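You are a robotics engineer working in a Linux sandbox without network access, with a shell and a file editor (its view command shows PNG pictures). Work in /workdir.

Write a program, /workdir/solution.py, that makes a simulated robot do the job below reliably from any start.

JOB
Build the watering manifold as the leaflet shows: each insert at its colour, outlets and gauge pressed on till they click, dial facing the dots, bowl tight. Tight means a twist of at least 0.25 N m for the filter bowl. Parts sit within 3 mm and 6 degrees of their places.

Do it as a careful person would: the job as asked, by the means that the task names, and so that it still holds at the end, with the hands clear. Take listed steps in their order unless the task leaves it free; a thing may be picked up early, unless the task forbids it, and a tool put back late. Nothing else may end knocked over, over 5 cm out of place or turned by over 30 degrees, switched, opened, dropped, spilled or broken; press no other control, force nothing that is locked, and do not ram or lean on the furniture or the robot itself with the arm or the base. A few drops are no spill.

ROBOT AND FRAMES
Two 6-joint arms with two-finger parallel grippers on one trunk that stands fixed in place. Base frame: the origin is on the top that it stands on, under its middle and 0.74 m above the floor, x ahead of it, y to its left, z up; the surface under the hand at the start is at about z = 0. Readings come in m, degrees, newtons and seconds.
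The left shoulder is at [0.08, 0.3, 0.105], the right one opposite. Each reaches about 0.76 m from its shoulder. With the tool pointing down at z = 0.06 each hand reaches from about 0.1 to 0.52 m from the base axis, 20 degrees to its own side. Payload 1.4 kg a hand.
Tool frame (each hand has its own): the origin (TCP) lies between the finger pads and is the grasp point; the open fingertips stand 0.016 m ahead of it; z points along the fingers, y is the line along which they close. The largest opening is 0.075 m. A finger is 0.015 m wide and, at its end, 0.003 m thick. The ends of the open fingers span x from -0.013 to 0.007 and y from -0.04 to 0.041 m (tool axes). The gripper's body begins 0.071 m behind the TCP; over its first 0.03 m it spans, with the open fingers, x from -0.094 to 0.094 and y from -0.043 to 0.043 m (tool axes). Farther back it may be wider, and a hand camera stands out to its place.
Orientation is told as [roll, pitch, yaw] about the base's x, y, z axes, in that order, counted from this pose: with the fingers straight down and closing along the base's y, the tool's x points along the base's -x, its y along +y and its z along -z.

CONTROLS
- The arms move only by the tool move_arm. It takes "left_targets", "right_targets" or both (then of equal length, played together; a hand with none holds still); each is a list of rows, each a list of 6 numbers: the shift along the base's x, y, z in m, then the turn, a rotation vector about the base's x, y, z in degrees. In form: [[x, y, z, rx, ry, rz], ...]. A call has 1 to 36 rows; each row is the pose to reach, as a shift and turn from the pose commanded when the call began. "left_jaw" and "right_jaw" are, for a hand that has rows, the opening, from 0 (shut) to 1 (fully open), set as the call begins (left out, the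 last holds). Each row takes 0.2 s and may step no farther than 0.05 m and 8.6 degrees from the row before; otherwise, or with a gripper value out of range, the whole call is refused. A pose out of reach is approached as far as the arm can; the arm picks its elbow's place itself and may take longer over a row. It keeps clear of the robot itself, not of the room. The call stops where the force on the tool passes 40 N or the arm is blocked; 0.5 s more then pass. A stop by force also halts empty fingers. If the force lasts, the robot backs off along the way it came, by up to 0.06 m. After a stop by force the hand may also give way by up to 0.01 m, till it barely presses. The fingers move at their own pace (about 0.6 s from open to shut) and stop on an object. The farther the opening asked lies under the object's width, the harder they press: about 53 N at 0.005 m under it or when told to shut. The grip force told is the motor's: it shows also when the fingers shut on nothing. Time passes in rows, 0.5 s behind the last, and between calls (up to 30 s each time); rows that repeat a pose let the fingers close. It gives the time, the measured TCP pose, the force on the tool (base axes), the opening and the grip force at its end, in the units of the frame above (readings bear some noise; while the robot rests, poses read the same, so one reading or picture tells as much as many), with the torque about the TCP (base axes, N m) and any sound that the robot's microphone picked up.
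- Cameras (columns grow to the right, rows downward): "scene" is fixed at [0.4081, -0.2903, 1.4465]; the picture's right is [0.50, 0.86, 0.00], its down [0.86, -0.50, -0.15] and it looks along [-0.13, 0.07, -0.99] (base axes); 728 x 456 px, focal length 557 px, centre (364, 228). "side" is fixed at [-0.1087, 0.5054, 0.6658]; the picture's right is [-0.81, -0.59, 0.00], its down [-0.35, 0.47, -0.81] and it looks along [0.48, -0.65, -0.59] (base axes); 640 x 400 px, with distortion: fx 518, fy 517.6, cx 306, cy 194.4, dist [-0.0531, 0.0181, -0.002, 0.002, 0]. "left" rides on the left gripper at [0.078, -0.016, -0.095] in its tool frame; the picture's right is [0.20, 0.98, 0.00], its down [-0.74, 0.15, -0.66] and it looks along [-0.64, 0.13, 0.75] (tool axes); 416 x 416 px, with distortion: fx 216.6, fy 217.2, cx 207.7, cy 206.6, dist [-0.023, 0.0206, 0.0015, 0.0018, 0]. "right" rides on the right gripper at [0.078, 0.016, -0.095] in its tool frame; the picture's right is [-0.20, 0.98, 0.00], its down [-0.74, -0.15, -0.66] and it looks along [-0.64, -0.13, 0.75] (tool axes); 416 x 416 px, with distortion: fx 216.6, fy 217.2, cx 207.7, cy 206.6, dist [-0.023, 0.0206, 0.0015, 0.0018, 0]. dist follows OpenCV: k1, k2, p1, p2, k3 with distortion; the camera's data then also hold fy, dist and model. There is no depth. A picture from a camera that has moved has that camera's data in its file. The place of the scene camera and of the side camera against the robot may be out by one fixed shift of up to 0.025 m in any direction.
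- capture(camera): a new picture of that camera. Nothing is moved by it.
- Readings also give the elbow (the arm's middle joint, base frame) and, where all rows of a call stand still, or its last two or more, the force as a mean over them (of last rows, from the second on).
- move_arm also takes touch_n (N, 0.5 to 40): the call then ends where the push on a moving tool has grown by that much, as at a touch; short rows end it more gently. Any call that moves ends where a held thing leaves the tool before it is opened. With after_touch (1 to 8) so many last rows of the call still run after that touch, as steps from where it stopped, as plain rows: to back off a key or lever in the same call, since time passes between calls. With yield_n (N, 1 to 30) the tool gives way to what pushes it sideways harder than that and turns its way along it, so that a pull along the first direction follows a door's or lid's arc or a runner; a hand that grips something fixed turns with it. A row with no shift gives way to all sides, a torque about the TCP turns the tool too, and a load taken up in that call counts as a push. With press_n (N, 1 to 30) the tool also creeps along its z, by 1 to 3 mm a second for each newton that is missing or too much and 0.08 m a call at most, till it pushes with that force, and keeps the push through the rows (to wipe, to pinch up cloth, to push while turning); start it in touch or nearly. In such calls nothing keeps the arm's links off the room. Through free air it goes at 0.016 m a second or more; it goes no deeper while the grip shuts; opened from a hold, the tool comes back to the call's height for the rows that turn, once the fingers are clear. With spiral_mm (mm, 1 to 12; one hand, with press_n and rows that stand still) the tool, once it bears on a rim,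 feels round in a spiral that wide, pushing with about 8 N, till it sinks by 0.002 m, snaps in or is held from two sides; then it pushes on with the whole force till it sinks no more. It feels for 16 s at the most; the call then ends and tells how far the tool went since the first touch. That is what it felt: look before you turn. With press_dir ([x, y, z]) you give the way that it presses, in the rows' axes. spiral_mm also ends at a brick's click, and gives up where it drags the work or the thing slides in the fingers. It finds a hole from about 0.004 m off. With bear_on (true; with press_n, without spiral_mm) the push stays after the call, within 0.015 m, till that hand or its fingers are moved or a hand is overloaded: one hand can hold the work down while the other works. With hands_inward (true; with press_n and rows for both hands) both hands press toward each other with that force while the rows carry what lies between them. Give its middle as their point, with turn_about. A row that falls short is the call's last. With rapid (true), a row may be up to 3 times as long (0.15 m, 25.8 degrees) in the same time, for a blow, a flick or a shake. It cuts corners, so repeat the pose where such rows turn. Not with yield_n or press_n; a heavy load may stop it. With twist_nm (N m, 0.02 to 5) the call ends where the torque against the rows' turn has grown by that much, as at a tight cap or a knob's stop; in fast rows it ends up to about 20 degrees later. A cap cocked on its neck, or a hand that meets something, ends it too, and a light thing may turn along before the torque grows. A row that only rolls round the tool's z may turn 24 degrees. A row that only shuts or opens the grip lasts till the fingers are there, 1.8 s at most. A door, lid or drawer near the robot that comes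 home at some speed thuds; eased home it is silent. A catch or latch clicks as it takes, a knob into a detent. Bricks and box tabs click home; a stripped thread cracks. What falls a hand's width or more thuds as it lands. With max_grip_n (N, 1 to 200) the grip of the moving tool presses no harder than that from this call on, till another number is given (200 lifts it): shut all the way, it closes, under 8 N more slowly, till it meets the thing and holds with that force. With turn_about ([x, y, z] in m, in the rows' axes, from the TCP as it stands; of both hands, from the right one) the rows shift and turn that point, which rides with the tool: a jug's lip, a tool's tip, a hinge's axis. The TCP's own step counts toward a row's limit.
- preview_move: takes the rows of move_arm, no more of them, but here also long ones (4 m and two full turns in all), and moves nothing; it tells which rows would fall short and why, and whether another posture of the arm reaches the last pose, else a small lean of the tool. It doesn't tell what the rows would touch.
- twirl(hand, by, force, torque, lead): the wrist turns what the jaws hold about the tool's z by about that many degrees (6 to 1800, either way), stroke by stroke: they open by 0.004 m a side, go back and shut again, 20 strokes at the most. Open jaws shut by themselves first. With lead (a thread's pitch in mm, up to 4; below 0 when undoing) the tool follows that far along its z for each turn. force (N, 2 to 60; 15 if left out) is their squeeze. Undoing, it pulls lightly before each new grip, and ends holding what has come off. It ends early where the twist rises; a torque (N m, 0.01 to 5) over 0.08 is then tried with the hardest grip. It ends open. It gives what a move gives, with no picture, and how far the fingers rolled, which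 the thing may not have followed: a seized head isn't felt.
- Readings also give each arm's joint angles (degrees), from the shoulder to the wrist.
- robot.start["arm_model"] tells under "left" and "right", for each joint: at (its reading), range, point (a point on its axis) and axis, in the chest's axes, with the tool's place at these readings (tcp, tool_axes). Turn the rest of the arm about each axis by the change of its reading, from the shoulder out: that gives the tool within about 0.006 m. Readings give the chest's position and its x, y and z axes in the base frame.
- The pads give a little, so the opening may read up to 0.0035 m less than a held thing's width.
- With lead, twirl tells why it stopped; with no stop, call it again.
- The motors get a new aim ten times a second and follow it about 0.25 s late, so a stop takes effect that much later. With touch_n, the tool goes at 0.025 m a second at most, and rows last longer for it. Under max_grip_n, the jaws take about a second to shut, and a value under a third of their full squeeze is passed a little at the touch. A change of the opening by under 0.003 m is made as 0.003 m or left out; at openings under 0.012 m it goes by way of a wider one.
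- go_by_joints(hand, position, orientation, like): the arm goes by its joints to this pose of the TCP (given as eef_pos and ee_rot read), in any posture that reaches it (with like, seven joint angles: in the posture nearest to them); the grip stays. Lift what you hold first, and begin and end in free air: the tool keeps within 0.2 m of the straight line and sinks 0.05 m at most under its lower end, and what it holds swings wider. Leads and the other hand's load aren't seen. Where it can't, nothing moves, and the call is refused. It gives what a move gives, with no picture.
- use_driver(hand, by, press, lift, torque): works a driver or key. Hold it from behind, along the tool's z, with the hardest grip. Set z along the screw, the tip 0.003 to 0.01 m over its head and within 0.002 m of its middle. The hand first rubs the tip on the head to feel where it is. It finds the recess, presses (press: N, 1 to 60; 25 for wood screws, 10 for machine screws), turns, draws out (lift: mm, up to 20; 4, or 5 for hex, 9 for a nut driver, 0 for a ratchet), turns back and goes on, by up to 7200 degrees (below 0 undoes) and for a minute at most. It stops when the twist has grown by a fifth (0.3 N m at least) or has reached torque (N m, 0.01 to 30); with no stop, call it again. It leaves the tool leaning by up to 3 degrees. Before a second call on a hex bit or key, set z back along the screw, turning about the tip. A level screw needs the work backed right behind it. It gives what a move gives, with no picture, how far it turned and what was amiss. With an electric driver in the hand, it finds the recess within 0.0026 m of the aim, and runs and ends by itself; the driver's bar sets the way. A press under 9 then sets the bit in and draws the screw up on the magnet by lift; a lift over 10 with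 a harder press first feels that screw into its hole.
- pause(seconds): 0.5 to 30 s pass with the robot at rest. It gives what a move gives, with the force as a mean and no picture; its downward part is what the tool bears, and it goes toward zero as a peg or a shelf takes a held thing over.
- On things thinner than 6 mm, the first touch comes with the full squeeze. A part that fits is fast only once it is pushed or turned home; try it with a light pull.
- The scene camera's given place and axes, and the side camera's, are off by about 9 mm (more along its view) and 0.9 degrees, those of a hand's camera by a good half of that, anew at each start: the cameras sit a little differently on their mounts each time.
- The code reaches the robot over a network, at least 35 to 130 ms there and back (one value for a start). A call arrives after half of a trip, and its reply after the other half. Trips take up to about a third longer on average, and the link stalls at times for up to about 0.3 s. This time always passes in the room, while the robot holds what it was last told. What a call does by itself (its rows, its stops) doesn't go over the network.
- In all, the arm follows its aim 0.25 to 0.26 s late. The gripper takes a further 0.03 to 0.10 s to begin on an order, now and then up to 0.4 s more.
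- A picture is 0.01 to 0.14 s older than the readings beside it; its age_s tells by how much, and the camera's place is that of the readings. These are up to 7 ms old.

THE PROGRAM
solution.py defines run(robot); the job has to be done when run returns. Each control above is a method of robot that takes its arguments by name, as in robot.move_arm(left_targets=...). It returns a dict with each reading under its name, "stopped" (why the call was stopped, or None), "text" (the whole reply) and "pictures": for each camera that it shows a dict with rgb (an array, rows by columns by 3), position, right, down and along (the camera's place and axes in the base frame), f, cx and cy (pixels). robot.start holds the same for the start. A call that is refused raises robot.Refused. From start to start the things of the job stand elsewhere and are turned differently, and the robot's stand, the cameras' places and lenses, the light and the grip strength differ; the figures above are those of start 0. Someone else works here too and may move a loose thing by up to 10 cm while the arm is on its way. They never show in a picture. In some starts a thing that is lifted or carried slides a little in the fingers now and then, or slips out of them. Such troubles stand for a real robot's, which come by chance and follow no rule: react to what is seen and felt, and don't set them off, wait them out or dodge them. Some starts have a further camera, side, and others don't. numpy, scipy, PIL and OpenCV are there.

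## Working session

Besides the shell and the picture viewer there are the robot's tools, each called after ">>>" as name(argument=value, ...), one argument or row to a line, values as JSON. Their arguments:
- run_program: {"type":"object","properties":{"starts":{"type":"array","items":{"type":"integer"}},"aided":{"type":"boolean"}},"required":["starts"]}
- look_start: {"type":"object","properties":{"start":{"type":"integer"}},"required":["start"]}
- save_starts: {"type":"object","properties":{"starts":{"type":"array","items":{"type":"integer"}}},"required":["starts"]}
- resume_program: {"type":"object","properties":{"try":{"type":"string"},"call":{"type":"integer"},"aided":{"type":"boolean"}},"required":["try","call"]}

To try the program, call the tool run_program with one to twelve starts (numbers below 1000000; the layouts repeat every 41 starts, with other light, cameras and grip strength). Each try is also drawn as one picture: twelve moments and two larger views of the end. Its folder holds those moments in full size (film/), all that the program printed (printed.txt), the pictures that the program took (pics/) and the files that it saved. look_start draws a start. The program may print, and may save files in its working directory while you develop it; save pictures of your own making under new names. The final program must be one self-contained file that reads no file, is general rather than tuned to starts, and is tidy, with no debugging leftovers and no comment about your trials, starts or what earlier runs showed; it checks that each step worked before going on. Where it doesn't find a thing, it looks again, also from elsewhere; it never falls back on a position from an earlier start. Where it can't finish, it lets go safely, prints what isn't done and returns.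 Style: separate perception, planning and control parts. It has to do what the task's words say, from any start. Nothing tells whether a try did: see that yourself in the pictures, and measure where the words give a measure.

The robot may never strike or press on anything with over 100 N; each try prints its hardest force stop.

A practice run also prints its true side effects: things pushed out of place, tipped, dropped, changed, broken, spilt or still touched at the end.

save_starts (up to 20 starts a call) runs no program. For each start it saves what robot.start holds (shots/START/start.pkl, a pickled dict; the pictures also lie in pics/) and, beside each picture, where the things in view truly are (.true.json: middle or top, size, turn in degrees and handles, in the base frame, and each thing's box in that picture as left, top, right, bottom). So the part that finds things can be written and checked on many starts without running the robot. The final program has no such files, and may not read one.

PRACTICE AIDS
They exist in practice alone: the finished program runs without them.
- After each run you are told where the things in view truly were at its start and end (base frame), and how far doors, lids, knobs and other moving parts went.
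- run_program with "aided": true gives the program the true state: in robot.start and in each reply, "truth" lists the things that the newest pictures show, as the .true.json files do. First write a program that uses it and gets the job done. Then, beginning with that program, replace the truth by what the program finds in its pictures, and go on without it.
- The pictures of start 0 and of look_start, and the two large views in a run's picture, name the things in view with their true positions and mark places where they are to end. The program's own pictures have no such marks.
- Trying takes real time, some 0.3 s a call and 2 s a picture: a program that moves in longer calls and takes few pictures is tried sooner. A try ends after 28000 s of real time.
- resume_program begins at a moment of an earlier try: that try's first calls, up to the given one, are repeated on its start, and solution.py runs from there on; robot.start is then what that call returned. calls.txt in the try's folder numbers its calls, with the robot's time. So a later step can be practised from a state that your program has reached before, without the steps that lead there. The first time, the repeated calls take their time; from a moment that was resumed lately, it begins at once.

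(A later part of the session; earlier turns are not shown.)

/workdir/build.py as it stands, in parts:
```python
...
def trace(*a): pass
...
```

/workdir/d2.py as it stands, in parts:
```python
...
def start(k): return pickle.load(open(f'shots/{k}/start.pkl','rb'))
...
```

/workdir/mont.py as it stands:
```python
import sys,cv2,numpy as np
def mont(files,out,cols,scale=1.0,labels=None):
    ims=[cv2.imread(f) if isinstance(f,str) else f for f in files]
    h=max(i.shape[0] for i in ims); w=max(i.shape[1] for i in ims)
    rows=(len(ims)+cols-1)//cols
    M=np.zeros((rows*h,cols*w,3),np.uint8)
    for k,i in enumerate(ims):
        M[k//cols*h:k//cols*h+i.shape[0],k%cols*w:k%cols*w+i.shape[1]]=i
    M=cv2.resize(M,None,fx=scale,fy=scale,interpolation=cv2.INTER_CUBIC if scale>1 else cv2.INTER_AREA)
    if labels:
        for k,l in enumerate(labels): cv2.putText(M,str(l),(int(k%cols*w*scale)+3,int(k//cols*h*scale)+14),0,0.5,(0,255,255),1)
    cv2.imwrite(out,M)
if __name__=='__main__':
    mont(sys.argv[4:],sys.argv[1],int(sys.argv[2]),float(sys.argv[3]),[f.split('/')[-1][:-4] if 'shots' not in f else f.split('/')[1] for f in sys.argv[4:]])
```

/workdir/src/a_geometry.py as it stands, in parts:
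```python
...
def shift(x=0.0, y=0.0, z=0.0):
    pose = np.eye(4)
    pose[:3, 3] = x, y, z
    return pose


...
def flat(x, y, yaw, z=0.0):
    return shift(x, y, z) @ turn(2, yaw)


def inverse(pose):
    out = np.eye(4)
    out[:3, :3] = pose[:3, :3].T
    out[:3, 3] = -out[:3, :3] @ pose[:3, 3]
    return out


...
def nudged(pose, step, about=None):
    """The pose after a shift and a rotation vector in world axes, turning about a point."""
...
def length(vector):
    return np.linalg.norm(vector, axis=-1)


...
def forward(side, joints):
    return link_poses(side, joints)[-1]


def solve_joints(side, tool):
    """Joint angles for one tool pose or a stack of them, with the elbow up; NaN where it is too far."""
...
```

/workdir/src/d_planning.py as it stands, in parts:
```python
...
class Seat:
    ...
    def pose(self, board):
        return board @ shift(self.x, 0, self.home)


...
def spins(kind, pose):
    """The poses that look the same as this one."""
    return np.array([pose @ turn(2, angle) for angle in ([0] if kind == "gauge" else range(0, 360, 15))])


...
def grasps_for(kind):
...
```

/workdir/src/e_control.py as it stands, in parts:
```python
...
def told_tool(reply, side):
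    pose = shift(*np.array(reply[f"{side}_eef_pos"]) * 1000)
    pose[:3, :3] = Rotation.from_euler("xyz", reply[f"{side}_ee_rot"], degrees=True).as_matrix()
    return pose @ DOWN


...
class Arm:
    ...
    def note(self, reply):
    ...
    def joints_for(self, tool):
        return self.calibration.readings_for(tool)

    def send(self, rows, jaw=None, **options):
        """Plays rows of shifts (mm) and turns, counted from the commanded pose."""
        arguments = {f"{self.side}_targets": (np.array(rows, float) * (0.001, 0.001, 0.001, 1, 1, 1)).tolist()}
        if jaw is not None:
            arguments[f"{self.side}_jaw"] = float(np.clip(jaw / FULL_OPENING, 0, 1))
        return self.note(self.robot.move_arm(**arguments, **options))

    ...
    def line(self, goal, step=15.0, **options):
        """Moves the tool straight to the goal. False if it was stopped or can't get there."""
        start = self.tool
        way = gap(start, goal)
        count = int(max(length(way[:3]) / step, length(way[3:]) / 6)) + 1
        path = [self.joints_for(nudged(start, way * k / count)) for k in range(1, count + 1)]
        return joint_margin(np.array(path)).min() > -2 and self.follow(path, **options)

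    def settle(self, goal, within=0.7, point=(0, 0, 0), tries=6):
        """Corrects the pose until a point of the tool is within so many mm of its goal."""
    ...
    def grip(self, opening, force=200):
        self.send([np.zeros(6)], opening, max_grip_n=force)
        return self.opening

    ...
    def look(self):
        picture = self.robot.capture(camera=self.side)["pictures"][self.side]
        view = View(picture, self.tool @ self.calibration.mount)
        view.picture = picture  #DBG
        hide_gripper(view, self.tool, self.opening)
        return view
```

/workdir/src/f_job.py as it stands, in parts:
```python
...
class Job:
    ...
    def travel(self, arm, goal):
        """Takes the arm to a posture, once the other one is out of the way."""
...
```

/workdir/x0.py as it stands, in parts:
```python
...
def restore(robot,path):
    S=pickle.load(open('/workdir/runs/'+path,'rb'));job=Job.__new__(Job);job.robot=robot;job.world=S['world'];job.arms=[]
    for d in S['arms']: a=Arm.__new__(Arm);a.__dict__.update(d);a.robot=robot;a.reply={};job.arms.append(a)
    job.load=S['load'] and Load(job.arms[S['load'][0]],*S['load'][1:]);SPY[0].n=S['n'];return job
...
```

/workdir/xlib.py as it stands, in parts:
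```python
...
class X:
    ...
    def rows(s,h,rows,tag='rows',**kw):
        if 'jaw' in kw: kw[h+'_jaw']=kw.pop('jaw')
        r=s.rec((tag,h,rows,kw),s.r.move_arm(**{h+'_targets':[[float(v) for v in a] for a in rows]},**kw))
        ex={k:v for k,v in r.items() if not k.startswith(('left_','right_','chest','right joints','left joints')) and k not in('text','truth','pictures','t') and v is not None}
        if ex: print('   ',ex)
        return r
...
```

```bash
cd /workdir && cat src/e_control.py src/f_job.py
```

```text
# ======================================================================================
# Control
# ======================================================================================

PLAY = np.array([0.4, 0.5, 0.5, 0.25, 0.3, 0.3])    # how far each joint trails its command
BACKLASH = 0.16                                     # of the swing joint, unseen by its reading
ROW_SHIFT, ROW_TURN, CALL_ROWS = 42.0, 7.5, 36


def told_tool(reply, side):
    pose = shift(*np.array(reply[f"{side}_eef_pos"]) * 1000)
    pose[:3, :3] = Rotation.from_euler("xyz", reply[f"{side}_ee_rot"], degrees=True).as_matrix()
    return pose @ DOWN


class Setback(Exception):
    """A step went wrong, but may be tried again."""


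class Arm:
    """One arm with its hand and camera. Poses are true ones, by way of the calibration."""

    def __init__(self, robot, side):
        self.robot, self.side = robot, side
        self.read, self.slack = None, 0.0
        self.note(robot.start)
        self.aim = self.read
        picture = robot.start["pictures"][side]
        self.calibration = Calibration(side, inverse(told_tool(robot.start, side)) @ told_camera(picture))
        mount = find_camera_mount([picture], self.calibration.mount, self.opening)
        if mount is not None:
            self.calibration.set_mount(mount)
        self.waiting = self.joints
        self.reluctance = 0.0       # added to the cost of each transfer that this arm makes

    def note(self, reply):
        read = solve_joints(self.side, told_tool(reply, self.side))
        if np.isnan(read).any():
            swing, shoulder, _, elbow, wrist, bend, roll = reply[f"{self.side}_joint angles"]
            sign = 1 if self.side == "right" else -1
            read = np.array([sign * swing, shoulder, elbow, wrist, sign * (bend - 90), sign * roll])
        if self.read is not None:
            self.slack = np.clip(self.slack - (read[0] - self.read[0]), -BACKLASH, BACKLASH)
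        self.read, self.reply = read, reply
        self.opening = reply[f"{self.side}_opening"] * 1000
        self.force = np.array(reply[f"{self.side}_contact_force"])
        return reply

    @property
    def joints(self):
        return self.read + (self.slack, 0, 0, 0, 0, 0)

    @property
    def tool(self):
        return self.calibration.tool(self.joints)

    def joints_for(self, tool):
        return self.calibration.readings_for(tool)

    def send(self, rows, jaw=None, **options):
        """Plays rows of shifts (mm) and turns, counted from the commanded pose."""
        arguments = {f"{self.side}_targets": (np.array(rows, float) * (0.001, 0.001, 0.001, 1, 1, 1)).tolist()}
        if jaw is not None:
            arguments[f"{self.side}_jaw"] = float(np.clip(jaw / FULL_OPENING, 0, 1))
        return self.note(self.robot.move_arm(**arguments, **options))

    def follow(self, path, **options):
        """Runs the joints through the path, leading each by its play. False if it was stopped."""
        trend = np.tanh(np.diff([self.joints, *path], axis=0) / 0.15)
        aims = [self.aim, *(path + PLAY * trend)]
        poses = [forward(self.side, aim) for aim in self.paced(aims)]
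        while len(poses) > 1:
            reply = self.send([gap(poses[0], pose) for pose in poses[1:CALL_ROWS + 1]], **options)
            poses = poses[CALL_ROWS:]
            if reply["stopped"] or any("out of reach" in key for key in reply):
                self.aim = self.read
                return False
        self.aim = aims[-1] + 0.3 * np.abs(trend[-1]) * (self.joints - path[-1])
        self.aim = np.clip(self.aim, self.read - PLAY - 0.45, self.read + PLAY + 0.45)
        return True

    def paced(self, aims):
        """The aims, with as many in between as the limits of a row ask for."""
        paced = [aims[0]]
        for start, end in zip(aims, aims[1:]):
            for count in itertools.count(1):
                steps = np.linspace(start, end, count + 1)
                poses = [forward(self.side, step) for step in steps]
                gaps = np.array([gap(a, b) for a, b in zip(poses, poses[1:])])
                if length(gaps[:, :3]).max() < ROW_SHIFT and length(gaps[:, 3:]).max() < ROW_TURN:
                    break
            paced += list(steps[1:])
        return paced

    def line(self, goal, step=15.0, **options):
        """Moves the tool straight to the goal. False if it was stopped or can't get there."""
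        start = self.tool
        way = gap(start, goal)
        count = int(max(length(way[:3]) / step, length(way[3:]) / 6)) + 1
        path = [self.joints_for(nudged(start, way * k / count)) for k in range(1, count + 1)]
        return joint_margin(np.array(path)).min() > -2 and self.follow(path, **options)

    def settle(self, goal, within=0.7, point=(0, 0, 0), tries=6):
        """Corrects the pose until a point of the tool is within so many mm of its goal."""
        weights = np.array([1, 1, 0.4, 0.7, 0.7, 0.4])
        for _ in range(tries):
            tool = self.tool
            miss = gap(tool, goal, point) * weights
            if length(miss) < within:
                return True
            effect = np.array([gap(tool, self.calibration.tool(self.joints + 0.1 * step), point) * 10 * weights
                               for step in np.eye(6)])
            self.follow([self.joints + np.linalg.solve(effect @ effect.T + 0.2 * np.eye(6), effect @ miss)])
        return False

    def grip(self, opening, force=200):
        self.send([np.zeros(6)], opening, max_grip_n=force)
        return self.opening

    def press(self, force, spiral=None):
        """Pushes straight down, after feeling for the hole if a spiral is given."""
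        options = {"spiral_mm": spiral} if spiral else {}
        reply = self.send([np.zeros(6)] * (2 if spiral else 8), press_n=force, press_dir=[0, 0, -1], **options)
        self.aim = self.read
        return reply

    def twist(self, angle, pitch, torque):
        reply = self.note(self.robot.twirl(hand=self.side, by=angle, force=25, torque=torque, lead=pitch))
        self.aim = self.read
        return reply

    def look(self):
        picture = self.robot.capture(camera=self.side)["pictures"][self.side]
        view = View(picture, self.tool @ self.calibration.mount)
        view.picture = picture  #DBG
        hide_gripper(view, self.tool, self.opening)
        return view


# ======================================================================================
# The job
# ======================================================================================

GRIP_FORCE = {"ring": 3, "screen": 10, "bowl": 25}
PUSH_FORCE = {**dict.fromkeys(COLOURS, 22), "outlet": 30, "gauge": 30}
THREAD_PITCH, BOWL_TORQUE = 3.0, 0.5


@dataclass
class Load:
    """A part in a hand."""
    arm: Arm
    kind: str
    grasp: Grasp

    @property
    def part(self):
        return Thing(self.kind, self.arm.tool @ self.grasp.hold)


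class Job:
    def __init__(self, robot):
        self.robot = robot
        self.arms = [Arm(robot, "right"), Arm(robot, "left")]
        self.arms[1].reluctance = 2.5
        self.world = self.load = None

    # ----- Getting about. -----

    def room(self, arm, without=None):
        return room_for(arm, self.arms, self.world, without)

    def hand(self, arm):
        """Points of the hand and of what it holds, with wide margins while the arm isn't calibrated."""
        opening = round(arm.opening)
        points, margins = hand_points(arm.side, opening, opening)
        if self.load is not None and self.load.arm is arm:
            held = place(self.load.grasp.hold, SHAPES[self.load.kind].points[::4])
            points, margins = np.vstack([points, held]), np.r_[margins, np.ones(len(held))]
        return points, margins + (30 if len(arm.calibration.sightings) < 4 else 0)

    def travel(self, arm, goal):
        """Takes the arm to a posture, once the other one is out of the way."""
        for other in self.arms:
            if other is not arm and length(other.joints - other.waiting) > 5:
                self.park(other)
        path = plan_route(arm, self.room(arm), goal, self.hand(arm))
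        if path is None:
            raise Setback("there is no free way")
        self.go(arm.follow([path[0], *path[:-1], *path[-2:]]), arm)

    def go(self, arrived, arm):
        if not arrived:
            raise Setback(f"the {arm.side} arm was stopped: {arm.reply['stopped']}")

    def park(self, arm, swings=None):
        for swing in swings or ((-55, -20, 20) if arm.side == "right" else (20, 0, -20)):
            path = plan_route(arm, self.room(arm), folded(swing), self.hand(arm))
            if path is not None:
                self.go(arm.follow(path), arm)
                arm.waiting = arm.joints
                return
        raise Setback(f"the {arm.side} arm can't be drawn back")

    # ----- Seeing. -----

    def hide_robot(self, view, arms):
        hide_robot(view, {arm.side: arm.joints + arm.calibration.error(arm.joints) for arm in arms}, 20)

    def survey(self):
        """Takes in the scene camera's picture, with the board as its landmark."""
        picture = self.robot.capture(camera="scene")["pictures"]["scene"]
        view = View(picture, told_camera(picture))
        seen = find_board(view).pose
        if self.world is None:
            self.world = World(flat(*seen[:2, 3], heading(seen[:, 0])))
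        view.pose = self.world.board @ inverse(seen) @ view.pose
        self.hide_robot(view, self.arms)
        view.picture = picture  #DBG
        self.world.survey(view)
        shot(view, self.world.things, "survey")  #DBG

    def calibrate(self, arm):
        """Learns how the arm truly stands, from several views of the board."""
        calibration, leading = arm.calibration, arm is self.arms[0]
        for _ in range(3):
            for posture in calibration_views(arm, self.room(arm), self.world.board, self.hand(arm)):
                self.travel(arm, posture)
                view, board = arm.look(), self.world.board
                pivot = view.on_plane([view.centre - (0, 60)], 30)[0]
                doubt = np.interp(len(calibration.sightings), (0, 1, 4), (70, 25, 10))
                fit = sight_board(view, board, pivot, doubt)
                trace("calibrate", posture.round(), fit and (fit.support, fit.share, gap(board, fit.pose, place(inverse(board), pivot))))  #DBG
                if fit is not None:
                    calibration.add(arm.joints, view, fit, place(inverse(board), pivot))
                    self.world.move(calibration.solve(board, leading) @ inverse(board))
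            if len(calibration.sightings) >= 6:
                return
        raise Setback(f"the {arm.side} hand's camera doesn't find the board")

    def look_at(self, arm, point, **options):
        """A close picture of the point."""
        if not arm.calibration.sightings:
            self.calibrate(arm)
        for posture in itertools.islice(viewpoints(arm, self.room(arm), point, self.hand(arm), **options), 1):
            self.travel(arm, posture)
            view = arm.look()
            self.hide_robot(view, [other for other in self.arms if other is not arm])
            return view
        raise Setback("there is no place to look from")

    def choose(self, seat):
        """The loose part for the seat that is easiest to bring there, and the arm for it."""
        for swings in (None, (35, 0)):
            if not self.world.loose(seat.kind):
                self.park(self.arms[0], swings)
                self.park(self.arms[1])
                self.survey()
        options = []
        for part in self.world.loose(seat.kind):
            transfer = plan_part(part, seat, self.arms, self.world)
            nearest = min(self.arms, key=lambda arm: length(part.middle - ARM_BASE[arm.side]))
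            options.append((transfer.cost, part, transfer.arm) if transfer else (np.inf, part, nearest))
        if not options:
            raise Setback("it isn't seen anywhere")
        return min(options, key=lambda option: option[0])[1:]

    def inspect(self, arm, part):
        """Looks at a part and its neighbours from near by."""
        view = self.look_at(arm, part.middle)
        clean = view.open.copy()
        self.world.observe(view, part.middle, 190, 5)
        near = [thing for thing in self.world.loose(part.kind)
                if length(thing.middle - part.middle) < 120 and thing.grain < 1.8]
        shot(view, self.world.things, "inspect_" + part.kind)  #DBG
        if not near:
            self.world.forget(part)
            raise Setback("it isn't where it was seen")
        part = min(near, key=lambda thing: length(thing.middle - part.middle))
        view.open = clean
        fit = refine(view, part)
        trace("inspect", part.kind, part.middle, "lean", lean(part.pose).round(), "sunk", part.sunk, fit.support, fit.share, gap(part.pose, fit.pose, part.shape.middle))  #DBG
        part.pose = fit.pose
        return part

    def check_load(self):
        """Measures how the part sits in the hand; gives the picture."""
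        load = self.load
        arm, view = load.arm, load.arm.look()
        if abs(arm.opening - load.grasp.width) > 0.25 * load.grasp.width + 2:
            raise Setback("it isn't in the hand")
        open_mask, view.open = view.open, np.ones_like(view.open)
        fit = sight_load(view, load.kind, arm.tool, load.grasp.hold)
        trace("load", gap(load.grasp.hold, inverse(arm.tool) @ fit.pose, SHAPES[load.kind].middle), fit.support, fit.share, arm.opening)  #DBG
        shot(view, [Thing(load.kind, fit.pose)], "load")  #DBG
        if fit.share > 0.35:
            load.grasp.hold = inverse(arm.tool) @ fit.pose
        view.open = open_mask
        view.hide(load.part.points, 3)
        return view

    # ----- Handling. -----

    def pick(self, part, transfer):
        arm, grasp = transfer.arm, transfer.grasp
        if not arm.calibration.sightings:
            self.calibrate(arm)
        arm.grip(grasp.opening + 10)
        self.travel(arm, arm.joints_for(shift(z=25) @ transfer.pick))
        view = arm.look()
        starts = [np.r_[x, y, 0, 0, 0, 0] for x in (-5, 0, 5) for y in (-5, 0, 5)]
        fit = refit(view, part.shape, part.pose, spread((3, 3, 1.5), (0.7, 0.7, 4)), starts)
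        trace("pregrasp", gap(part.pose, fit.pose, part.shape.middle), fit.support, fit.share)  #DBG
        shot(view, [Thing(part.kind, fit.pose, part.sunk)], "pregrasp")  #DBG
        if fit.share < 0.35 or fit.support < 20:
            raise Setback("it isn't where it was seen")
        goal = fit.pose @ inverse(part.pose) @ transfer.pick
        self.go(arm.line(shift(z=16) @ goal, jaw=grasp.opening), arm)
        arm.settle(shift(z=16) @ goal, 1.2, (0, 0, 10), 3)
        self.go(arm.line(goal, 8), arm)
        arm.settle(goal, 1.0, (0, 0, 10), 3)
        miss = gap(goal, arm.tool) * 1
        hold = between_fingers(inverse(arm.tool) @ goal @ grasp.hold, grasp.hold)
        arm.grip(0, GRIP_FORCE.get(part.kind, 200))
        trace("gripped", arm.opening, miss, arm.force)  #DBG
        self.world.forget(part)
        self.load = Load(arm, part.kind, Grasp(hold, grasp.width, grasp.opening))
        self.go(arm.line(shift(z=25) @ arm.tool), arm)
        self.check_load()

    def release(self, rise=25.0):
        """Opens the hand and lifts it off the part, which is given back."""
        arm, part = self.load.arm, self.load.part
        arm.grip(self.load.grasp.opening)
        self.load = None
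        self.world.things.append(part)
        self.go(arm.line(shift(z=rise) @ arm.tool), arm)
        return part

    def set_down(self, pose):
        """Lowers the part to the pose and lets go."""
        arm, hold = self.load.arm, self.load.grasp.hold
        point = place(hold, SHAPES[self.load.kind].middle)
        self.go(arm.line(shift(z=6) @ pose @ inverse(hold)), arm)
        arm.settle(shift(z=6) @ pose @ inverse(hold), 1.2, point, 2)
        self.go(arm.line(shift(z=-1.5) @ pose @ inverse(hold), 3), arm)
        trace("set down", gap(pose, self.load.part.pose), arm.force)  #DBG
        self.release().pose = pose

    def align(self, seat, spin, height):
        """Brings the part's foot to a height over its seat, by eye. Gives the board as the hand sees it."""
        arm, board = self.load.arm, self.world.board
        for above, tries in ((height + 5, 0), (height, 5), (height, 3)):
            view = self.check_load()
            for thing in self.world.things:
                if thing.mounted:
                    view.hide(thing.points, 2)
            fit = sight_board(view, board, place(board, (seat.x, 0, 50)), 5)
            trace("sight", fit and (fit.support, fit.share, gap(board, fit.pose, (seat.x, 0, 50))))  #DBG
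            board = fit.pose if fit else board
            hold = self.load.grasp.hold
            goal = board @ flat(seat.x, 0, spin, above) @ inverse(hold)
            if length(gap(arm.tool, goal)[:3]) > 3:
                self.go(arm.line(goal), arm)
            arm.settle(goal, 0.7, hold[:3, 3], tries)
        trace("aligned", place(inverse(board), self.load.part.pose[:3, 3]) - (seat.x, 0, 0))  #DBG
        return board

    def mount(self, seat, spin):
        arm = self.load.arm
        board = self.align(seat, spin, seat.clear + 3)
        where = lambda: place(inverse(board), self.load.part.pose[:3, 3]) - (seat.x, 0, 0)  #DBG
        if seat.kind in PUSH_FORCE:
            if seat.kind == "outlet":
                self.go(arm.line(board @ flat(seat.x, 0, spin, PORT_TOP + 2) @ inverse(self.load.grasp.hold), 4), arm)
                trace("lowered", where(), arm.force)  #DBG
            arm.press(PUSH_FORCE[seat.kind], 4)
        else:
            self.go(arm.line(board @ flat(seat.x, 0, spin, seat.home) @ inverse(self.load.grasp.hold), 4), arm)
        trace("pressed", where(), arm.force, arm.reply["t"])  #DBG
        self.check_load()
        trace("pressed", where())  #DBG
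        part = self.release()
        return self.verify(arm, seat, part)

    def verify(self, arm, seat, part):
        """Measures where a part sits on the board."""
        view = self.look_at(arm, place(seat.pose(self.world.board), part.shape.middle), slant=45)
        fit = sight_board(view, self.world.board, part.middle, 5)
        board = fit.pose if fit else self.world.board
        part.sunk = seat.kind in (*COLOURS, "gauge", "screen")
        starts = [np.r_[0, 0, z, 0, 0, 0] for z in (-4, 4, 8, 12)]
        fit = refit(view, part.shape, seat.pose(board), spread((0.7, 0.7, 6), (2, 2, 10)), starts)
        miss = gap(seat.pose(np.eye(4)), inverse(board) @ fit.pose)
        trace("verify", seat.name, miss, fit.support, fit.share)  #DBG
        shot(view, [Thing(part.kind, fit.pose, part.sunk)], "verify")  #DBG
        part.pose, part.mounted = self.world.board @ inverse(board) @ fit.pose, True
        return True

    def deliver(self, seat):
        """Takes the part in the hand one transfer further. True once it is in its seat."""
        load = self.load
        transfer = plan_part(load.part, seat, self.arms, self.world, (load.arm, load.grasp))
        if transfer is None:
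            raise Setback("there is no place for it")
        trace("deliver", transfer.cost, transfer.chain)  #DBG
        pose = transfer.put @ load.grasp.hold
        self.travel(load.arm, load.arm.joints_for(shift(z=transfer.station.rise) @ transfer.put))
        if transfer.station.seat is None:
            self.check_load()
            self.set_down(pose)
            return False
        return self.mount(seat, heading((inverse(self.world.board) @ pose)[:, 0]))

    def fetch(self, seat):
        part, arm = self.choose(seat)
        part = self.inspect(arm, part)
        transfer = plan_part(part, seat, self.arms, self.world)
        if transfer is None:
            raise Setback("the hand can't get at it")
        trace("fetch", transfer.cost, transfer.chain, transfer.grasp.hold[:3, 3], transfer.grasp.opening)  #DBG
        self.pick(part, transfer)

    def fill(self, seat):
        for _ in range(6):
            try:
                if self.load is None:
                    self.fetch(seat)
                if self.deliver(seat):
                    return True
            except Setback as setback:
                trace("SETBACK", setback)  #DBG
                if self.load is not None and self.load.arm.opening < 0.5 * self.load.grasp.width:
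                    self.load = None
        return False

    def prepare(self):
        self.survey()
        self.park(self.arms[1])
        self.calibrate(self.arms[0])
        self.park(self.arms[0])
        self.survey()


def run(robot):
    job = Job(robot)
    job.prepare()
    for seat in leaflet_steps():
        trace("=====", seat.name)  #DBG
        job.fill(seat)
```

```bash
cd /workdir && cat x0.py x3.py d2.py m.py build.py t10.py
```

```text
import sys,pickle,os,time,sol,copy
np.set_printoptions(precision=1,suppress=True,linewidth=190)
class Spy:
    def __init__(s,r): s.r=r;s.start=r.start;s.Refused=r.Refused;s.log=[];s.n=0;s.t=0;s.truth=r.start.get('truth')
    def __getattr__(s,name):
        f=getattr(s.r,name)
        def g(**kw):
            out=f(**kw);s.n+=1;s.t=out.get('t',s.t)
            s.log.append((name,kw,{k:v for k,v in out.items() if k not in('pictures',)}))
            if out.get('truth'): s.truth=out['truth']
            ex={k:v for k,v in out.items() if not k.startswith(('stopped in','left_','right_','chest','right joints','left joints')) and k not in('text','truth','pictures','t','taken','stops so far') and v is not None}
            if ex: print('    #',s.n,name,ex)
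            return out
        return g
PIC=[0];SPY=[None]
def tidy(a):
    if isinstance(a,(tuple,list)): return '('+' '.join(map(tidy,a))+')'
    return '%.3g'%a if isinstance(a,float) else str(a)
def trace(*a): print('%d/%.0fs'%(SPY[0].n,SPY[0].t),*map(tidy,a))
def shot(v,things,tag):
    PIC[0]+=1;name='p%03d_%s'%(PIC[0],tag)
    cv2.imwrite(name+'.jpg',overlay(v,[(t.shape,t.pose) for t in things if v.in_front(t.points).all()],1.5 if v.size[0]<500 else 1.3))
    pickle.dump((v.picture,v.pose,things,SPY[0].truth,SPY[0].n),open(name+'.pkl','wb'))
sol.trace=trace;sol.shot=shot
def save(job,tag):
    state=dict(world=copy.copy(job.world),arms=[{k:v for k,v in a.__dict__.items() if k not in('robot','reply')} for a in job.arms],n=SPY[0].n,load=job.load and (job.arms.index(job.load.arm),job.load.kind,job.load.grasp))
    pickle.dump(state,open('state_%s.pkl'%tag,'wb'));print('saved',tag,SPY[0].n)
def restore(robot,path):
    S=pickle.load(open('/workdir/runs/'+path,'rb'));job=Job.__new__(Job);job.robot=robot;job.world=S['world'];job.arms=[]
    for d in S['arms']: a=Arm.__new__(Arm);a.__dict__.update(d);a.robot=robot;a.reply={};job.arms.append(a)
    job.load=S['load'] and Load(job.arms[S['load'][0]],*S['load'][1:]);SPY[0].n=S['n'];return job
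def run(robot):
    sys.stdout=open('out.txt','w',1);robot=SPY[0]=Spy(robot)
    try: main(robot)
    except Exception:
        import traceback;print(traceback.format_exc())
    print('END',robot.n,robot.t,time.process_time());pickle.dump(robot.log,open('calls.pkl','wb'))
def main(robot):
    job=Job(robot);job.prepare();save(job,'prep')
    print([(t.kind,t.middle.round().tolist()) for t in job.world.things])
    for i,seat in enumerate(leaflet_steps()):
        if i in(0,2,5,7,10,11,12,13):
            trace('=====',seat.name);ok=job.fill(seat);save(job,str(i))
            if not ok: break
import pickle,json,time,cv2,numpy as np
from sol import *
from mont import mont
np.set_printoptions(precision=2,suppress=True,linewidth=170)
def gam(im,g=.7): return (255*(np.clip(im,0,255)/255.)**g).astype(np.uint8)
def start(k): return pickle.load(open(f'shots/{k}/start.pkl','rb'))
def truth(k): return json.load(open(f'shots/{k}/pics/000_scene.true.json'))['things']
KIND={'barbed outlet':'outlet','filter screen':'screen','seal ring':'ring','filter bowl':'bowl','pressure gauge':'gauge','insert strip':'strip','tool case':'case','ring rest':'rest','coiled garden hose':'hose',**{c+' flow insert':c for c in COLOURS}}
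def overlay(view,items,sc=2,box=None,col=(255,0,255)):
    x0,y0,x1,y1=box or (0,0,*view.size)
    src=gam(view.rgb[...,::-1]*(.75+.25*view.open[...,None]))
    im=cv2.warpAffine(src,np.array([[sc,0,-x0*sc+(sc-1)/2],[0,sc,-y0*sc+(sc-1)/2]],float),(int((x1-x0)*sc),int((y1-y0)*sc)),flags=cv2.INTER_CUBIC)
    for shape,pose in items:
        for p in visible_pieces(shape,pose,view.eye):
            u=(view.project(place(pose,p.points))-[x0,y0]+.5)*sc-.5
            h=cv2.convexHull(np.clip(u,-3000,3000).astype(np.float32))[:,0];h=np.vstack([h,h[:1]])
            run=np.r_[0,np.cumsum(length(np.diff(h,axis=0)))];s=np.arange(0,min(run[-1],8000),5)
            for a,b in zip(np.interp(s,run,h[:,0]),np.interp(s,run,h[:,1])):
                if 0<=a<im.shape[1]-1 and 0<=b<im.shape[0]-1: im[int(round(b)),int(round(a))]=col
    return im
def crop(view,shape,pose,px=240,items=(),minr=14):
    u=view.project(place(pose,shape.points));c=(u.min(0)+u.max(0))/2;r=max((u.max(0)-u.min(0)).max()*.75,minr)
    im=overlay(view,[(shape,pose),*items],px/(2*r),(c[0]-r,c[1]-r,c[0]+r,c[1]+r));return cv2.resize(im,(px,px))
def caps(run,cam=None):
    L=pickle.load(open(f'runs/{run}/log.pkl','rb'))
    return [(t[2],r['pictures'][t[1]]) for t,r in L if t[0]=='cap' and cam in(None,t[1])]
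def told(r,side):
    P=shift(*np.array(r[side+'_eef_pos'])*1000);P[:3,:3]=Rotation.from_euler('xyz',r[side+'_ee_rot'],degrees=True).as_matrix();return P@DOWN
def resting(kind,x,y,yaw,how,z=0):
    S=SHAPES[kind]
    if how=='up': return flat(x,y,yaw,z)
    r=np.abs(S.points[:,1]).max()
    return flat(x,y,yaw,r)@turn(1,90)@turn(2,how if not isinstance(how,str) else 0)@shift(z=-S.middle[2])
def plot(x,y,t,sc=60,w=300,h=200,line=False,c=None):
    im=np.full((h,w,3),255,np.uint8);x0,x1=np.min(x),np.max(x)+1e-9
    for k in(-1,0,1):cv2.line(im,(0,int(h/2-k*sc)),(w,int(h/2-k*sc)),(180,180,180))
    for yy,col in zip(np.atleast_2d(y),[(200,0,0),(0,0,220),(0,150,0)]):
        P=np.c_[10+(w-20)*(np.array(x)-x0)/(x1-x0),h/2-sc*np.array(yy)].astype(np.int32)
        for p in P: cv2.circle(im,tuple(map(int,p)),2,col,-1)
        if line: cv2.polylines(im,[P],False,col)
    cv2.putText(im,t+' %.1f..%.1f'%(x0,x1),(3,12),0,.4,(0,0,0));cv2.rectangle(im,(0,0),(w-1,h-1),(0,0,0));return im
def robot_hide(v,S,margin=5):
    for side in('left','right'):
        q=solve_joints(side,told_tool(S,side));hide_arm(v,side,q,margin)
import glob
def rundir(r): return glob.glob('/workdir/runs/%03d_start%s'%(int(str(r).split(':')[0]),(str(r).split(':')+['*'])[1]))[0]
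def loadshot(r,k):
    f=glob.glob(rundir(r)+'/p%03d_*.pkl'%int(k))[0];p,pose,things,tr,n=pickle.load(open(f,'rb'));v=View(p,pose);v.name=f.split('/')[-1][:-4];v.n=n;v.truth=tr;return v,things
def drawn(v,things,sc,box=None):
    im=overlay(v,[],sc,box);x0,y0=box[:2] if box else(0,0);o=im.copy()
    for t in things:
        if not v.in_front(t.points).all(): continue
        for p in visible_pieces(t.shape,t.pose,v.eye):
            u=(v.project(place(t.pose,p.points))-[x0,y0]+.5)*sc-.5
            cv2.polylines(o,[(cv2.convexHull(np.clip(u,-3000,3000).astype(np.float32))*16).astype(np.int32)],True,(255,0,255),1,cv2.LINE_AA,4)
    return cv2.addWeighted(im,.5,o,.5,0)
def zoom(v,things,px=380,kind=None):
    t=things[0] if len(things)==1 else min([t for t in things if t.kind in PARTS and v.in_front(t.middle)[0]],key=lambda t:length(v.project(t.middle)-v.centre+(0,70))+1000*(t.kind not in v.name))
    u=v.project(t.points);c=(u.min(0)+u.max(0))/2;r=max((u.max(0)-u.min(0)).max()*.85,30)
    return cv2.resize(drawn(v,things,px/(2*r),(c[0]-r,c[1]-r,c[0]+r,c[1]+r)),(px,px))
# m.py run[:start] k k kf ...   (suffix f = full frame)
import sys
from d2 import *
ims=[];names=[];n=len(sys.argv)-2;cols=min(n,4 if n<=12 else 6);px=390 if n<=12 else 260
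if n<=2: px=640
for k in sys.argv[2:]:
    v,th=loadshot(sys.argv[1],k.rstrip('f'));ims.append(drawn(v,th,px/v.size[1]) if k[-1]=='f' else zoom(v,th,px));names.append(v.name)
mont(ims,'v/a.png',cols,1,names)
import glob,sys,os
def source(final=False):
    s=''.join(open(f).read() for f in sorted(glob.glob('/workdir/src/*.py')))
    if final: s=''.join(l for l in s.splitlines(True) if not l.rstrip().endswith('#DBG'))
    return s.replace('#MAT\n',open('/workdir/materials.txt').read())
HOOKS='''
def trace(*a): pass
def shot(*a): pass
'''
if __name__=='__main__':
    open('/workdir/sol.py','w').write(source()+HOOKS)
    if len(sys.argv)>1:
        open('/workdir/solution.py','w').write(source(True) if sys.argv[1]=='final' else "import sys\nsys.path.insert(0,'/workdir')\nfrom d2 import *\n"+''.join(open('/workdir/'+f).read() for f in sys.argv[1:]))
# planner feasibility on truth-corrected worlds
from d2 import *
import sys
W=pickle.load(open('worlds.pkl','rb'))
class FArm:
    def __init__(s,side):
        s.side=side;s.calibration=Calibration(side,np.eye(4));s.reluctance=0 if side=='right' else 2.5;s.joints=s.waiting=folded(-30 if side=='right' else 0)
    def joints_for(s,T): return s.calibration.readings_for(T)
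def one(k):
    w=W[k];arms=[FArm('right'),FArm('left')];out=[];t0=time.time()
    for seat in leaflet_steps():
        parts=w.loose(seat.kind)
        if parts:
            plans=[(plan_part(p,seat,arms,w),p) for p in parts[:1]];tr,p=min(plans,key=lambda x:x[0].cost if x[0] else 999)
            if tr is None or tr.cost>7 or len(tr.chain)>1: out.append('%s:%s'%(seat.kind,'NONE@%s'%p.middle.round() if tr is None else '%.0f '%tr.cost+'>'.join('%s%d%s'%(a,t,'_' if l>45 else '') for a,t,l in tr.chain)))
            w.things.remove(p)
        w.things.append(Thing(seat.kind,seat.pose(w.board),mounted=True))
    print(k,'%.0fs'%(time.time()-t0),' | '.join(out),flush=True)
if __name__=='__main__':
    from multiprocessing import Pool
    Pool(2).map(one,list(map(int,sys.argv[1:])) or range(41),1)
```

View /workdir/start0/pics/000_scene.png

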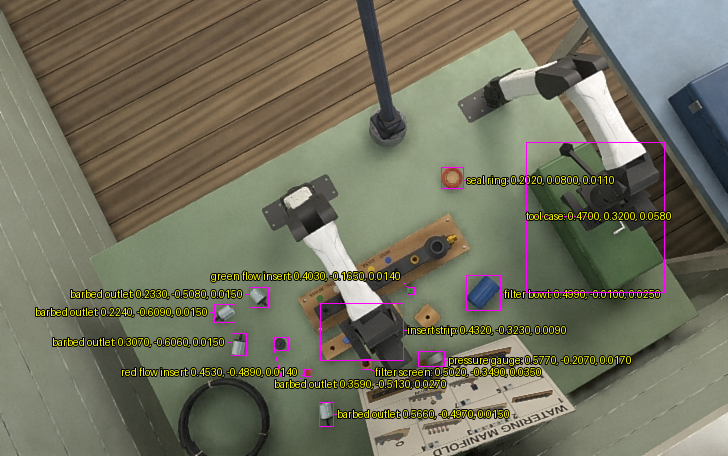

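```bash
cd /workdir && cat > t12.py <<'E'
# joint stiffness from logs
from d2 import *
L=pickle.load(open('runs/012_start1/calls.pkl','rb'))
S=start(1)
cmd=told_tool(S,'right');rows=[]
for i,(name,kw,r) in enumerate(L):
    if name!='move_arm' or 'right_targets' not in kw: continue
    if 'press_n' in kw or r['stopped']: break
    cmd=nudged(cmd,np.array(kw['right_targets'][-1])*[1e3,1e3,1e3,1,1,1])
    q=solve_joints('right',told_tool(r,'right'));qc=solve_joints('right',cmd)
    T=forward('right',q);J=np.array([gap(T,forward('right',q+.01*e))*100 for e in np.eye(6)])
    J=np.c_[J[:,:3]/1000/RAD,J[:,3:]]
    tau=J@np.r_[r['right_contact_force'],r['right_ft_torque']]
    rows.append(np.r_[qc-q,tau])
R=np.array(rows);print(len(R))
for j in range(6):
    A=np.c_[R[:,j]*RAD,np.ones(len(R))];c=np.linalg.lstsq(A,R[:,6+j],rcond=None)[0];print(j,c,np.std(A@c-R[:,6+j]),np.std(R[:,6+j]))
print(L[30][2]['text'][:1500])
for name,kw,r in L:
    if 'press_n' in kw: print(r['text'][:500]);break
E
python3 t12.py; ls runs; ls runs/012_start1 | head -80 | tr '\n' ' '
```

```text
26
0 [-1.63  0.02] 0.3019467072276949 0.302015208226519
1 [ 7.78 -0.05] 0.41069728175277015 0.42464899795059885
2 [-28.73  -0.01] 0.546482680324429 0.7575346077858193
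3 [33.61  0.03] 0.4160213194046653 0.5470245246529594
4 [1.5  0.02] 0.13120233941932738 0.13146855145458483
5 [-2.23 -0.03] 0.05978217666200944 0.06168575834411398
t: 64.8
left_eef_pos: [0.2109, 0.3566, 0.2327]
left_ee_rot: [0.2, -30.1, 19.9]
left_contact_force: [-0.4, -0.2, 0.7]
left_ft_torque: [0.04, -0.02, -0.01]
left_opening: 0.0751
left_grasp_force: 0.0
left_joint angles: [-20.6, -34.7, 0.0, 104.6, 80.1, 89.8, -0.7]
left_elbow: [-0.062, 0.2542, 0.322]
right_eef_pos: [0.5112, -0.4767, 0.0528]
right_ee_rot: [-1.5, -16.2, -17.9]
right_contact_force: [0.7, -0.3, 1.3]
right_ft_torque: [-0.01, 0.03, 0.01]
right_opening: 0.0301
right_grasp_force: 0.0
right_joint angles: [-20.9, 45.2, 0.0, 57.4, 61.1, 90.6, -2.9]
right_elbow: [0.254, -0.3739, 0.291]
right joints allow a turn about the tool's z of: [120.0, -120.0]
chest position: [0.0, -0.0, 0.105]
chest axes: [[1.0, 0.0, 0.0], [0.0, 1.0, 0.0], [0.0, 0.0, 1.0]]
t: 82.4
left_eef_pos: [0.2108, 0.3567, 0.2326]
left_ee_rot: [0.2, -30.1, 19.8]
left_contact_force: [-0.6, -0.4, -0.2]
left_mean force: [0.2, -0.27, 0.24]
left_ft_torque: [0.02, -0.02, 0.0]
left_opening: 0.0751
left_grasp_force: 0.0
left_joint angles: [-20.6, -34.7, 0.0, 104.6, 80.1, 89.8, -0.7]
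left_elbow: [-0.062, 0.2542, 0.322]
right_eef_pos: [0.3413, -0.2755, 0.0787]
right_ee_rot: [-0.2, -17.2, 2.3]
right_contact_force: [0.1, -0.3, 1.4]
right_mean force: [-1.56, 0.14, 11.03]
right_ft_torque: 
002_start1
005_start1
006_start1
006_start42
006_start83
007_start83
008_start83
009_start1
009_start5
009_start9
010_start1
011_start1
012_start1
013_start1
014_start1
calls.pkl calls.txt film film.png out.txt p001_survey.jpg p001_survey.pkl p002_survey.jpg p002_survey.pkl p003_inspect_blue.jpg p003_inspect_blue.pkl p004_pregrasp.jpg p004_pregrasp.pkl p005_load.jpg p005_load.pkl p006_load.jpg p006_load.pkl p007_load.jpg p007_load.pkl p008_load.jpg p008_load.pkl p009_load.jpg p009_load.pkl p010_verify.jpg p010_verify.pkl p011_inspect_red.jpg p011_inspect_red.pkl p012_pregrasp.jpg p012_pregrasp.pkl p013_load.jpg p013_load.pkl p014_load.jpg p014_load.pkl p015_load.jpg p015_load.pkl p016_load.jpg p016_load.pkl p017_load.jpg p017_load.pkl p018_verify.jpg p018_verify.pkl p019_inspect_outlet.jpg p019_inspect_outlet.pkl p020_pregrasp.jpg p020_pregrasp.pkl p021_load.jpg p021_load.pkl p022_load.jpg p022_load.pkl p023_load.jpg p023_load.pkl p024_load.jpg p024_load.pkl p025_load.jpg p025_load.pkl p026_verify.jpg p026_verify.pkl p027_inspect_outlet.jpg p027_inspect_outlet.pkl p028_pregrasp.jpg p028_pregrasp.pkl p029_inspect_outlet.jpg p029_inspect_outlet.pkl p030_pregrasp.jpg p030_pregrasp.pkl p031_inspect_outlet.jpg p031_inspect_outlet.pkl p032_pregrasp.jpg p032_pregrasp.pkl p033_load.jpg p033_load.pkl p034_load.jpg p034_load.pkl p035_load.jpg p035_load.pkl p036_load.jpg p036_load.pkl p037_verify.jpg p037_verify.pkl p038_inspect_ring.jpg 
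```

```bash
cd /workdir && cat > x5.py <<'E'
def tr(name):
    return [(np.array(t['centre'])*1000,round(t['tilt'],1)) for t in SPY[0].truth if name in t['name'] and length(np.array(t['centre'][:2])*1000-NEAR[0][:2])<60]
NEAR=[None]
def wrench(arm):
    r=arm.reply;q=arm.read;T=forward(arm.side,q);J=np.array([gap(T,forward(arm.side,q+.01*e))*100 for e in np.eye(6)])
    J=np.c_[J[:,:3]/1000/RAD,J[:,3:]]
    return J@np.r_[r.get(arm.side+'_mean force',r[arm.side+'_contact_force']),r[arm.side+'_ft_torque']]
def main(robot):
    np.set_printoptions(precision=2)
    job=restore(robot,'012_start1/state_5.pkl');arm=job.arms[0];arm.note(robot.pause(seconds=.5))
    part=[t for t in job.world.things if t.kind=='outlet' and t.mounted][0];NEAR[0]=part.middle
    g=[g for g in grasps_for('outlet') if abs(g.tilt)<1][0]
    best=min(spins('outlet',flat(*part.pose[:2,3],0,part.pose[2,3])),key=lambda p:abs(arm.joints_for(p@inverse(g.hold))[5]))
    goal=best@inverse(g.hold)
    arm.grip(50);job.travel(arm,arm.joints_for(shift(z=40)@goal));arm.line(shift(z=15)@goal);arm.settle(shift(z=15)@goal);arm.line(goal,5);arm.settle(goal)
    arm.grip(0);arm.look();trace('grip',arm.opening,tr('outlet'))
    q0=arm.read.copy();cmd=forward('right',arm.aim);T0=arm.tool
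    for k in range(12):
        arm.send([(0,0,-2,0,0,0)]*4);cmd=shift(z=-2)@cmd;qc=solve_joints('right',cmd)
        if arm.reply['stopped']: break
        if k%2: arm.look()
        trace(k,gap(T0,arm.tool),arm.reply.get('right_mean force'),'dq',qc-arm.read,'tau',wrench(arm),tr('outlet'))
    arm.aim=arm.read
    arm.line(T0);arm.look();trace('back',gap(T0,arm.tool),arm.force,tr('outlet'))
    arm.send([(0,0,5,0,0,0)]*4);arm.look();trace('pull',gap(T0,arm.tool),arm.force,tr('outlet'))
    arm.send([(0,0,5,0,0,0)]*4);arm.look();trace('pull',gap(T0,arm.tool),arm.force,tr('outlet'))
    arm.send([(0,0,5,0,0,0)]*4);arm.look();trace('pull',gap(T0,arm.tool),arm.force,tr('outlet'))
E
python3 build.py x0.py x5.py
```

```text
(no output)
```

>>> resume_program(
  try="012_start1",
  call=105,
  aided=true,
)

```text
start 1: the program ran to its end; ended at 217 s after 41 calls; force stops 0; side effects: drip outlet is still touched; picture: runs/015_start1/film.png
truly, at the start (base frame, m): blue flow insert middle [0.513, -0.472, 0.014], turned 49.0 degrees; yellow flow insert middle [0.496, -0.32, 0.014], turned -135.0 degrees; red flow insert middle [0.397, -0.519, 0.014], turned -115.0 degrees; white flow insert middle [0.492, -0.372, 0.014], turned 48.0 degrees; green flow insert middle [0.539, -0.399, 0.014], turned 149.0 degrees; filter screen middle [0.44, 0.058, 0.035], turned 151.0 degrees; seal ring middle [0.241, -0.057, 0.011], turned -85.0 degrees; barbed outlet middle [0.318, -0.57, 0.015], turned -53.0 degrees; barbed outlet middle [0.304, -0.639, 0.015], turned 57.0 degrees; barbed outlet middle [0.368, -0.584, 0.027], turned -93.0 degrees; barbed outlet middle [0.483, -0.651, 0.015], turned -102.0 degrees; barbed outlet middle [0.508, -0.546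, 0.027], turned -123.0 degrees; filter bowl middle [0.474, 0.002, 0.025], turned 81.0 degrees; pressure gauge middle [0.491, -0.108, 0.01], turned 5.0 degrees; tool case middle [0.47, 0.22, 0.058], turned 179.0 degrees; insert strip middle [0.44, -0.44, 0.009], turned -90.0 degrees
truly, at the end (base frame, m): blue flow insert middle [0.342, -0.275, 0.058], turned 70.0 degrees; yellow flow insert middle [0.496, -0.32, 0.014], turned -135.0 degrees; red flow insert middle [0.291, -0.347, 0.021], turned 39.0 degrees; white flow insert middle [0.492, -0.372, 0.014], turned 48.0 degrees; green flow insert middle [0.539, -0.399, 0.014], turned 149.0 degrees; filter screen middle [0.44, 0.058, 0.035], turned 151.0 degrees; seal ring middle [0.241, -0.057, 0.011], turned -85.0 degrees; barbed outlet middle [0.318, -0.57, 0.015], turned -53.0 degrees; barbed outlet middle [0.304, -0.639, 0.015], turned 57.0 degrees; barbed outlet middle [0.342, -0.275, 0.069], turned -57.0 degrees; barbed outlet middle [0.483, -0.651, 0.015], turned -102.0 degrees; barbed outlet middle [0.508, -0.546, 0.027], turned -123.0 degrees; filter bowl middle [0.474, 0.002, 0.025], turned 81.0 degrees; pressure gauge middle [0.491, -0.108, 0.01], turned 5.0 degrees; insert strip middle [0.44, -0.44, 0.009], turned -90.0 degrees; ring rest middle [0.241, -0.057, 0.006], turned -85.0 degrees
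```

```bash
cd /workdir && cat runs/015*/out.txt
```

```text
120/195s grip 28.4 (([ 342. -275.   70.] 0))
121/196s 0 [ 0.1   0.2  -0.12  0.   -0.1  -0.02] (-0.5 -0.76 0.44) dq [ 0.01  0.28  0.21 -0.29 -0.08 -0.09] tau [-0.22 -0.09  0.07  0.16  0.1  -0.01] (([ 342. -275.   70.] 0))
123/198s 1 [ 0.1   0.3  -0.22 -0.   -0.1  -0.02] (0.09 -0.4 1.71) dq [-0.01  0.36  0.55 -0.72 -0.09 -0.11] tau [-0.13 -0.44 -0.37  0.05  0.04 -0.01] (([ 342. -275.   70.] 0))
124/199s 2 [ 0.16  0.31 -0.42 -0.   -0.1  -0.03] (0.65 0.08 3.74) dq [ 0.07  0.42  0.89 -1.12 -0.09 -0.13] tau [ 0.04 -0.98 -0.97 -0.01 -0.04 -0.03] (([ 342. -275.   70.] 0))
126/201s 3 [ 0.18  0.28 -0.52  0.   -0.1   0.02] (1.18 -0.23 5.76) dq [ 0.02  0.51  1.23 -1.55 -0.08 -0.08] tau [-0.11 -1.52 -1.55 -0.07  0.03 -0.  ] (([ 342. -275.   70.] 0))
127/202s 4 [ 0.3   0.31 -0.72 -0.   -0.1  -0.01] (1.99 -0.54 7.6) dq [-0.01  0.57  1.58 -1.96 -0.09 -0.11] tau [-0.21 -2.01 -2.16 -0.18  0.07 -0.03] (([ 342. -275.   70.] 0))
129/203s 5 [ 0.29  0.31 -0.82 -0.   -0.1  -0.01] (1.83 -0.39 9) dq [-0.01  0.66  1.91 -2.38 -0.09 -0.11] tau [-0.17 -2.39 -2.43 -0.12  0.06 -0.01] (([ 342. -274.   70.] 0))
130/205s 6 [ 0.29  0.31 -1.02 -0.   -0.1  -0.01] (1.9 -0.22 9.73) dq [-0.01  0.75  2.22 -2.78 -0.09 -0.11] tau [-0.09 -2.57 -2.59 -0.09  0.04 -0.03] (([ 342. -274.   70.] 0))
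132/206s 7 [ 0.06  0.29 -1.19  0.01 -0.39 -0.02] (2.21 -0.47 11.8) dq [-0.02  1.17  2.2  -2.88 -0.1  -0.12] tau [-0.2  -3.13 -3.15 -0.12  0.05 -0.01] (([ 342. -274.   70.] 0))
133/208s 8 [-0.04  0.39 -1.29  0.01 -0.39 -0.02] (2.29 -0.31 12.4) dq [-0.04  1.29  2.5  -3.3  -0.1  -0.14] tau [-0.13 -3.21 -3.23 -0.05  0.09 -0.04] (([ 342. -274.   70.] 0))
135/209s 9 [-0.29  0.3  -1.36  0.02 -0.69  0.03] (1.64 -0.07 13.4) dq [ 0.    1.73  2.48 -3.42 -0.11 -0.09] tau [-0.04 -3.46 -3.29  0.11  0.02 -0.03] (([ 342. -274.   70.] 1))
136/210s 10 [-0.27  0.32 -1.56  0.02 -0.69 -0.01] (1.31 -0.57 15.1) dq [-0.03  1.83  2.78 -3.82 -0.11 -0.13] tau [-0.19 -3.9  -3.56  0.24  0.09 -0.04] (([ 342. -274.   69.] 1))
    # 137 move_arm {'heard': 'snap'}
138/212s 11 [-0.32  0.27 -2.68  0.03 -0.79  0.06] (1.84 -0.95 15.3) dq [ 0.04  2.    2.8  -3.91 -0.11 -0.06] tau [-0.29 -3.92 -3.7   0.17  0.1  -0.07] (([ 342. -275.   69.] 0))
140/213s back [-0.29  0.02 -2.84 -0.08 -0.6   0.03] [-1.5 -1.2 11.2] (([ 342. -275.   69.] 0))
142/214s pull [-0.05  0.14 -2.55 -0.1  -0.2  -0.05] [-2.6 -2.1  7.8] (([ 342. -275.   69.] 0))
144/216s pull [-0.15  0.19 -2.22 -0.11 -0.1  -0.12] [-3.  -1.3  6.1] (([ 342. -275.   69.] 0))
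146/217s pull [-0.03  0.29 -1.73 -0.12  0.29 -0.18] [-2.8 -0.6  0.8] (([ 342. -275.   69.] 0))
END 146 217.2 1.258247457
```

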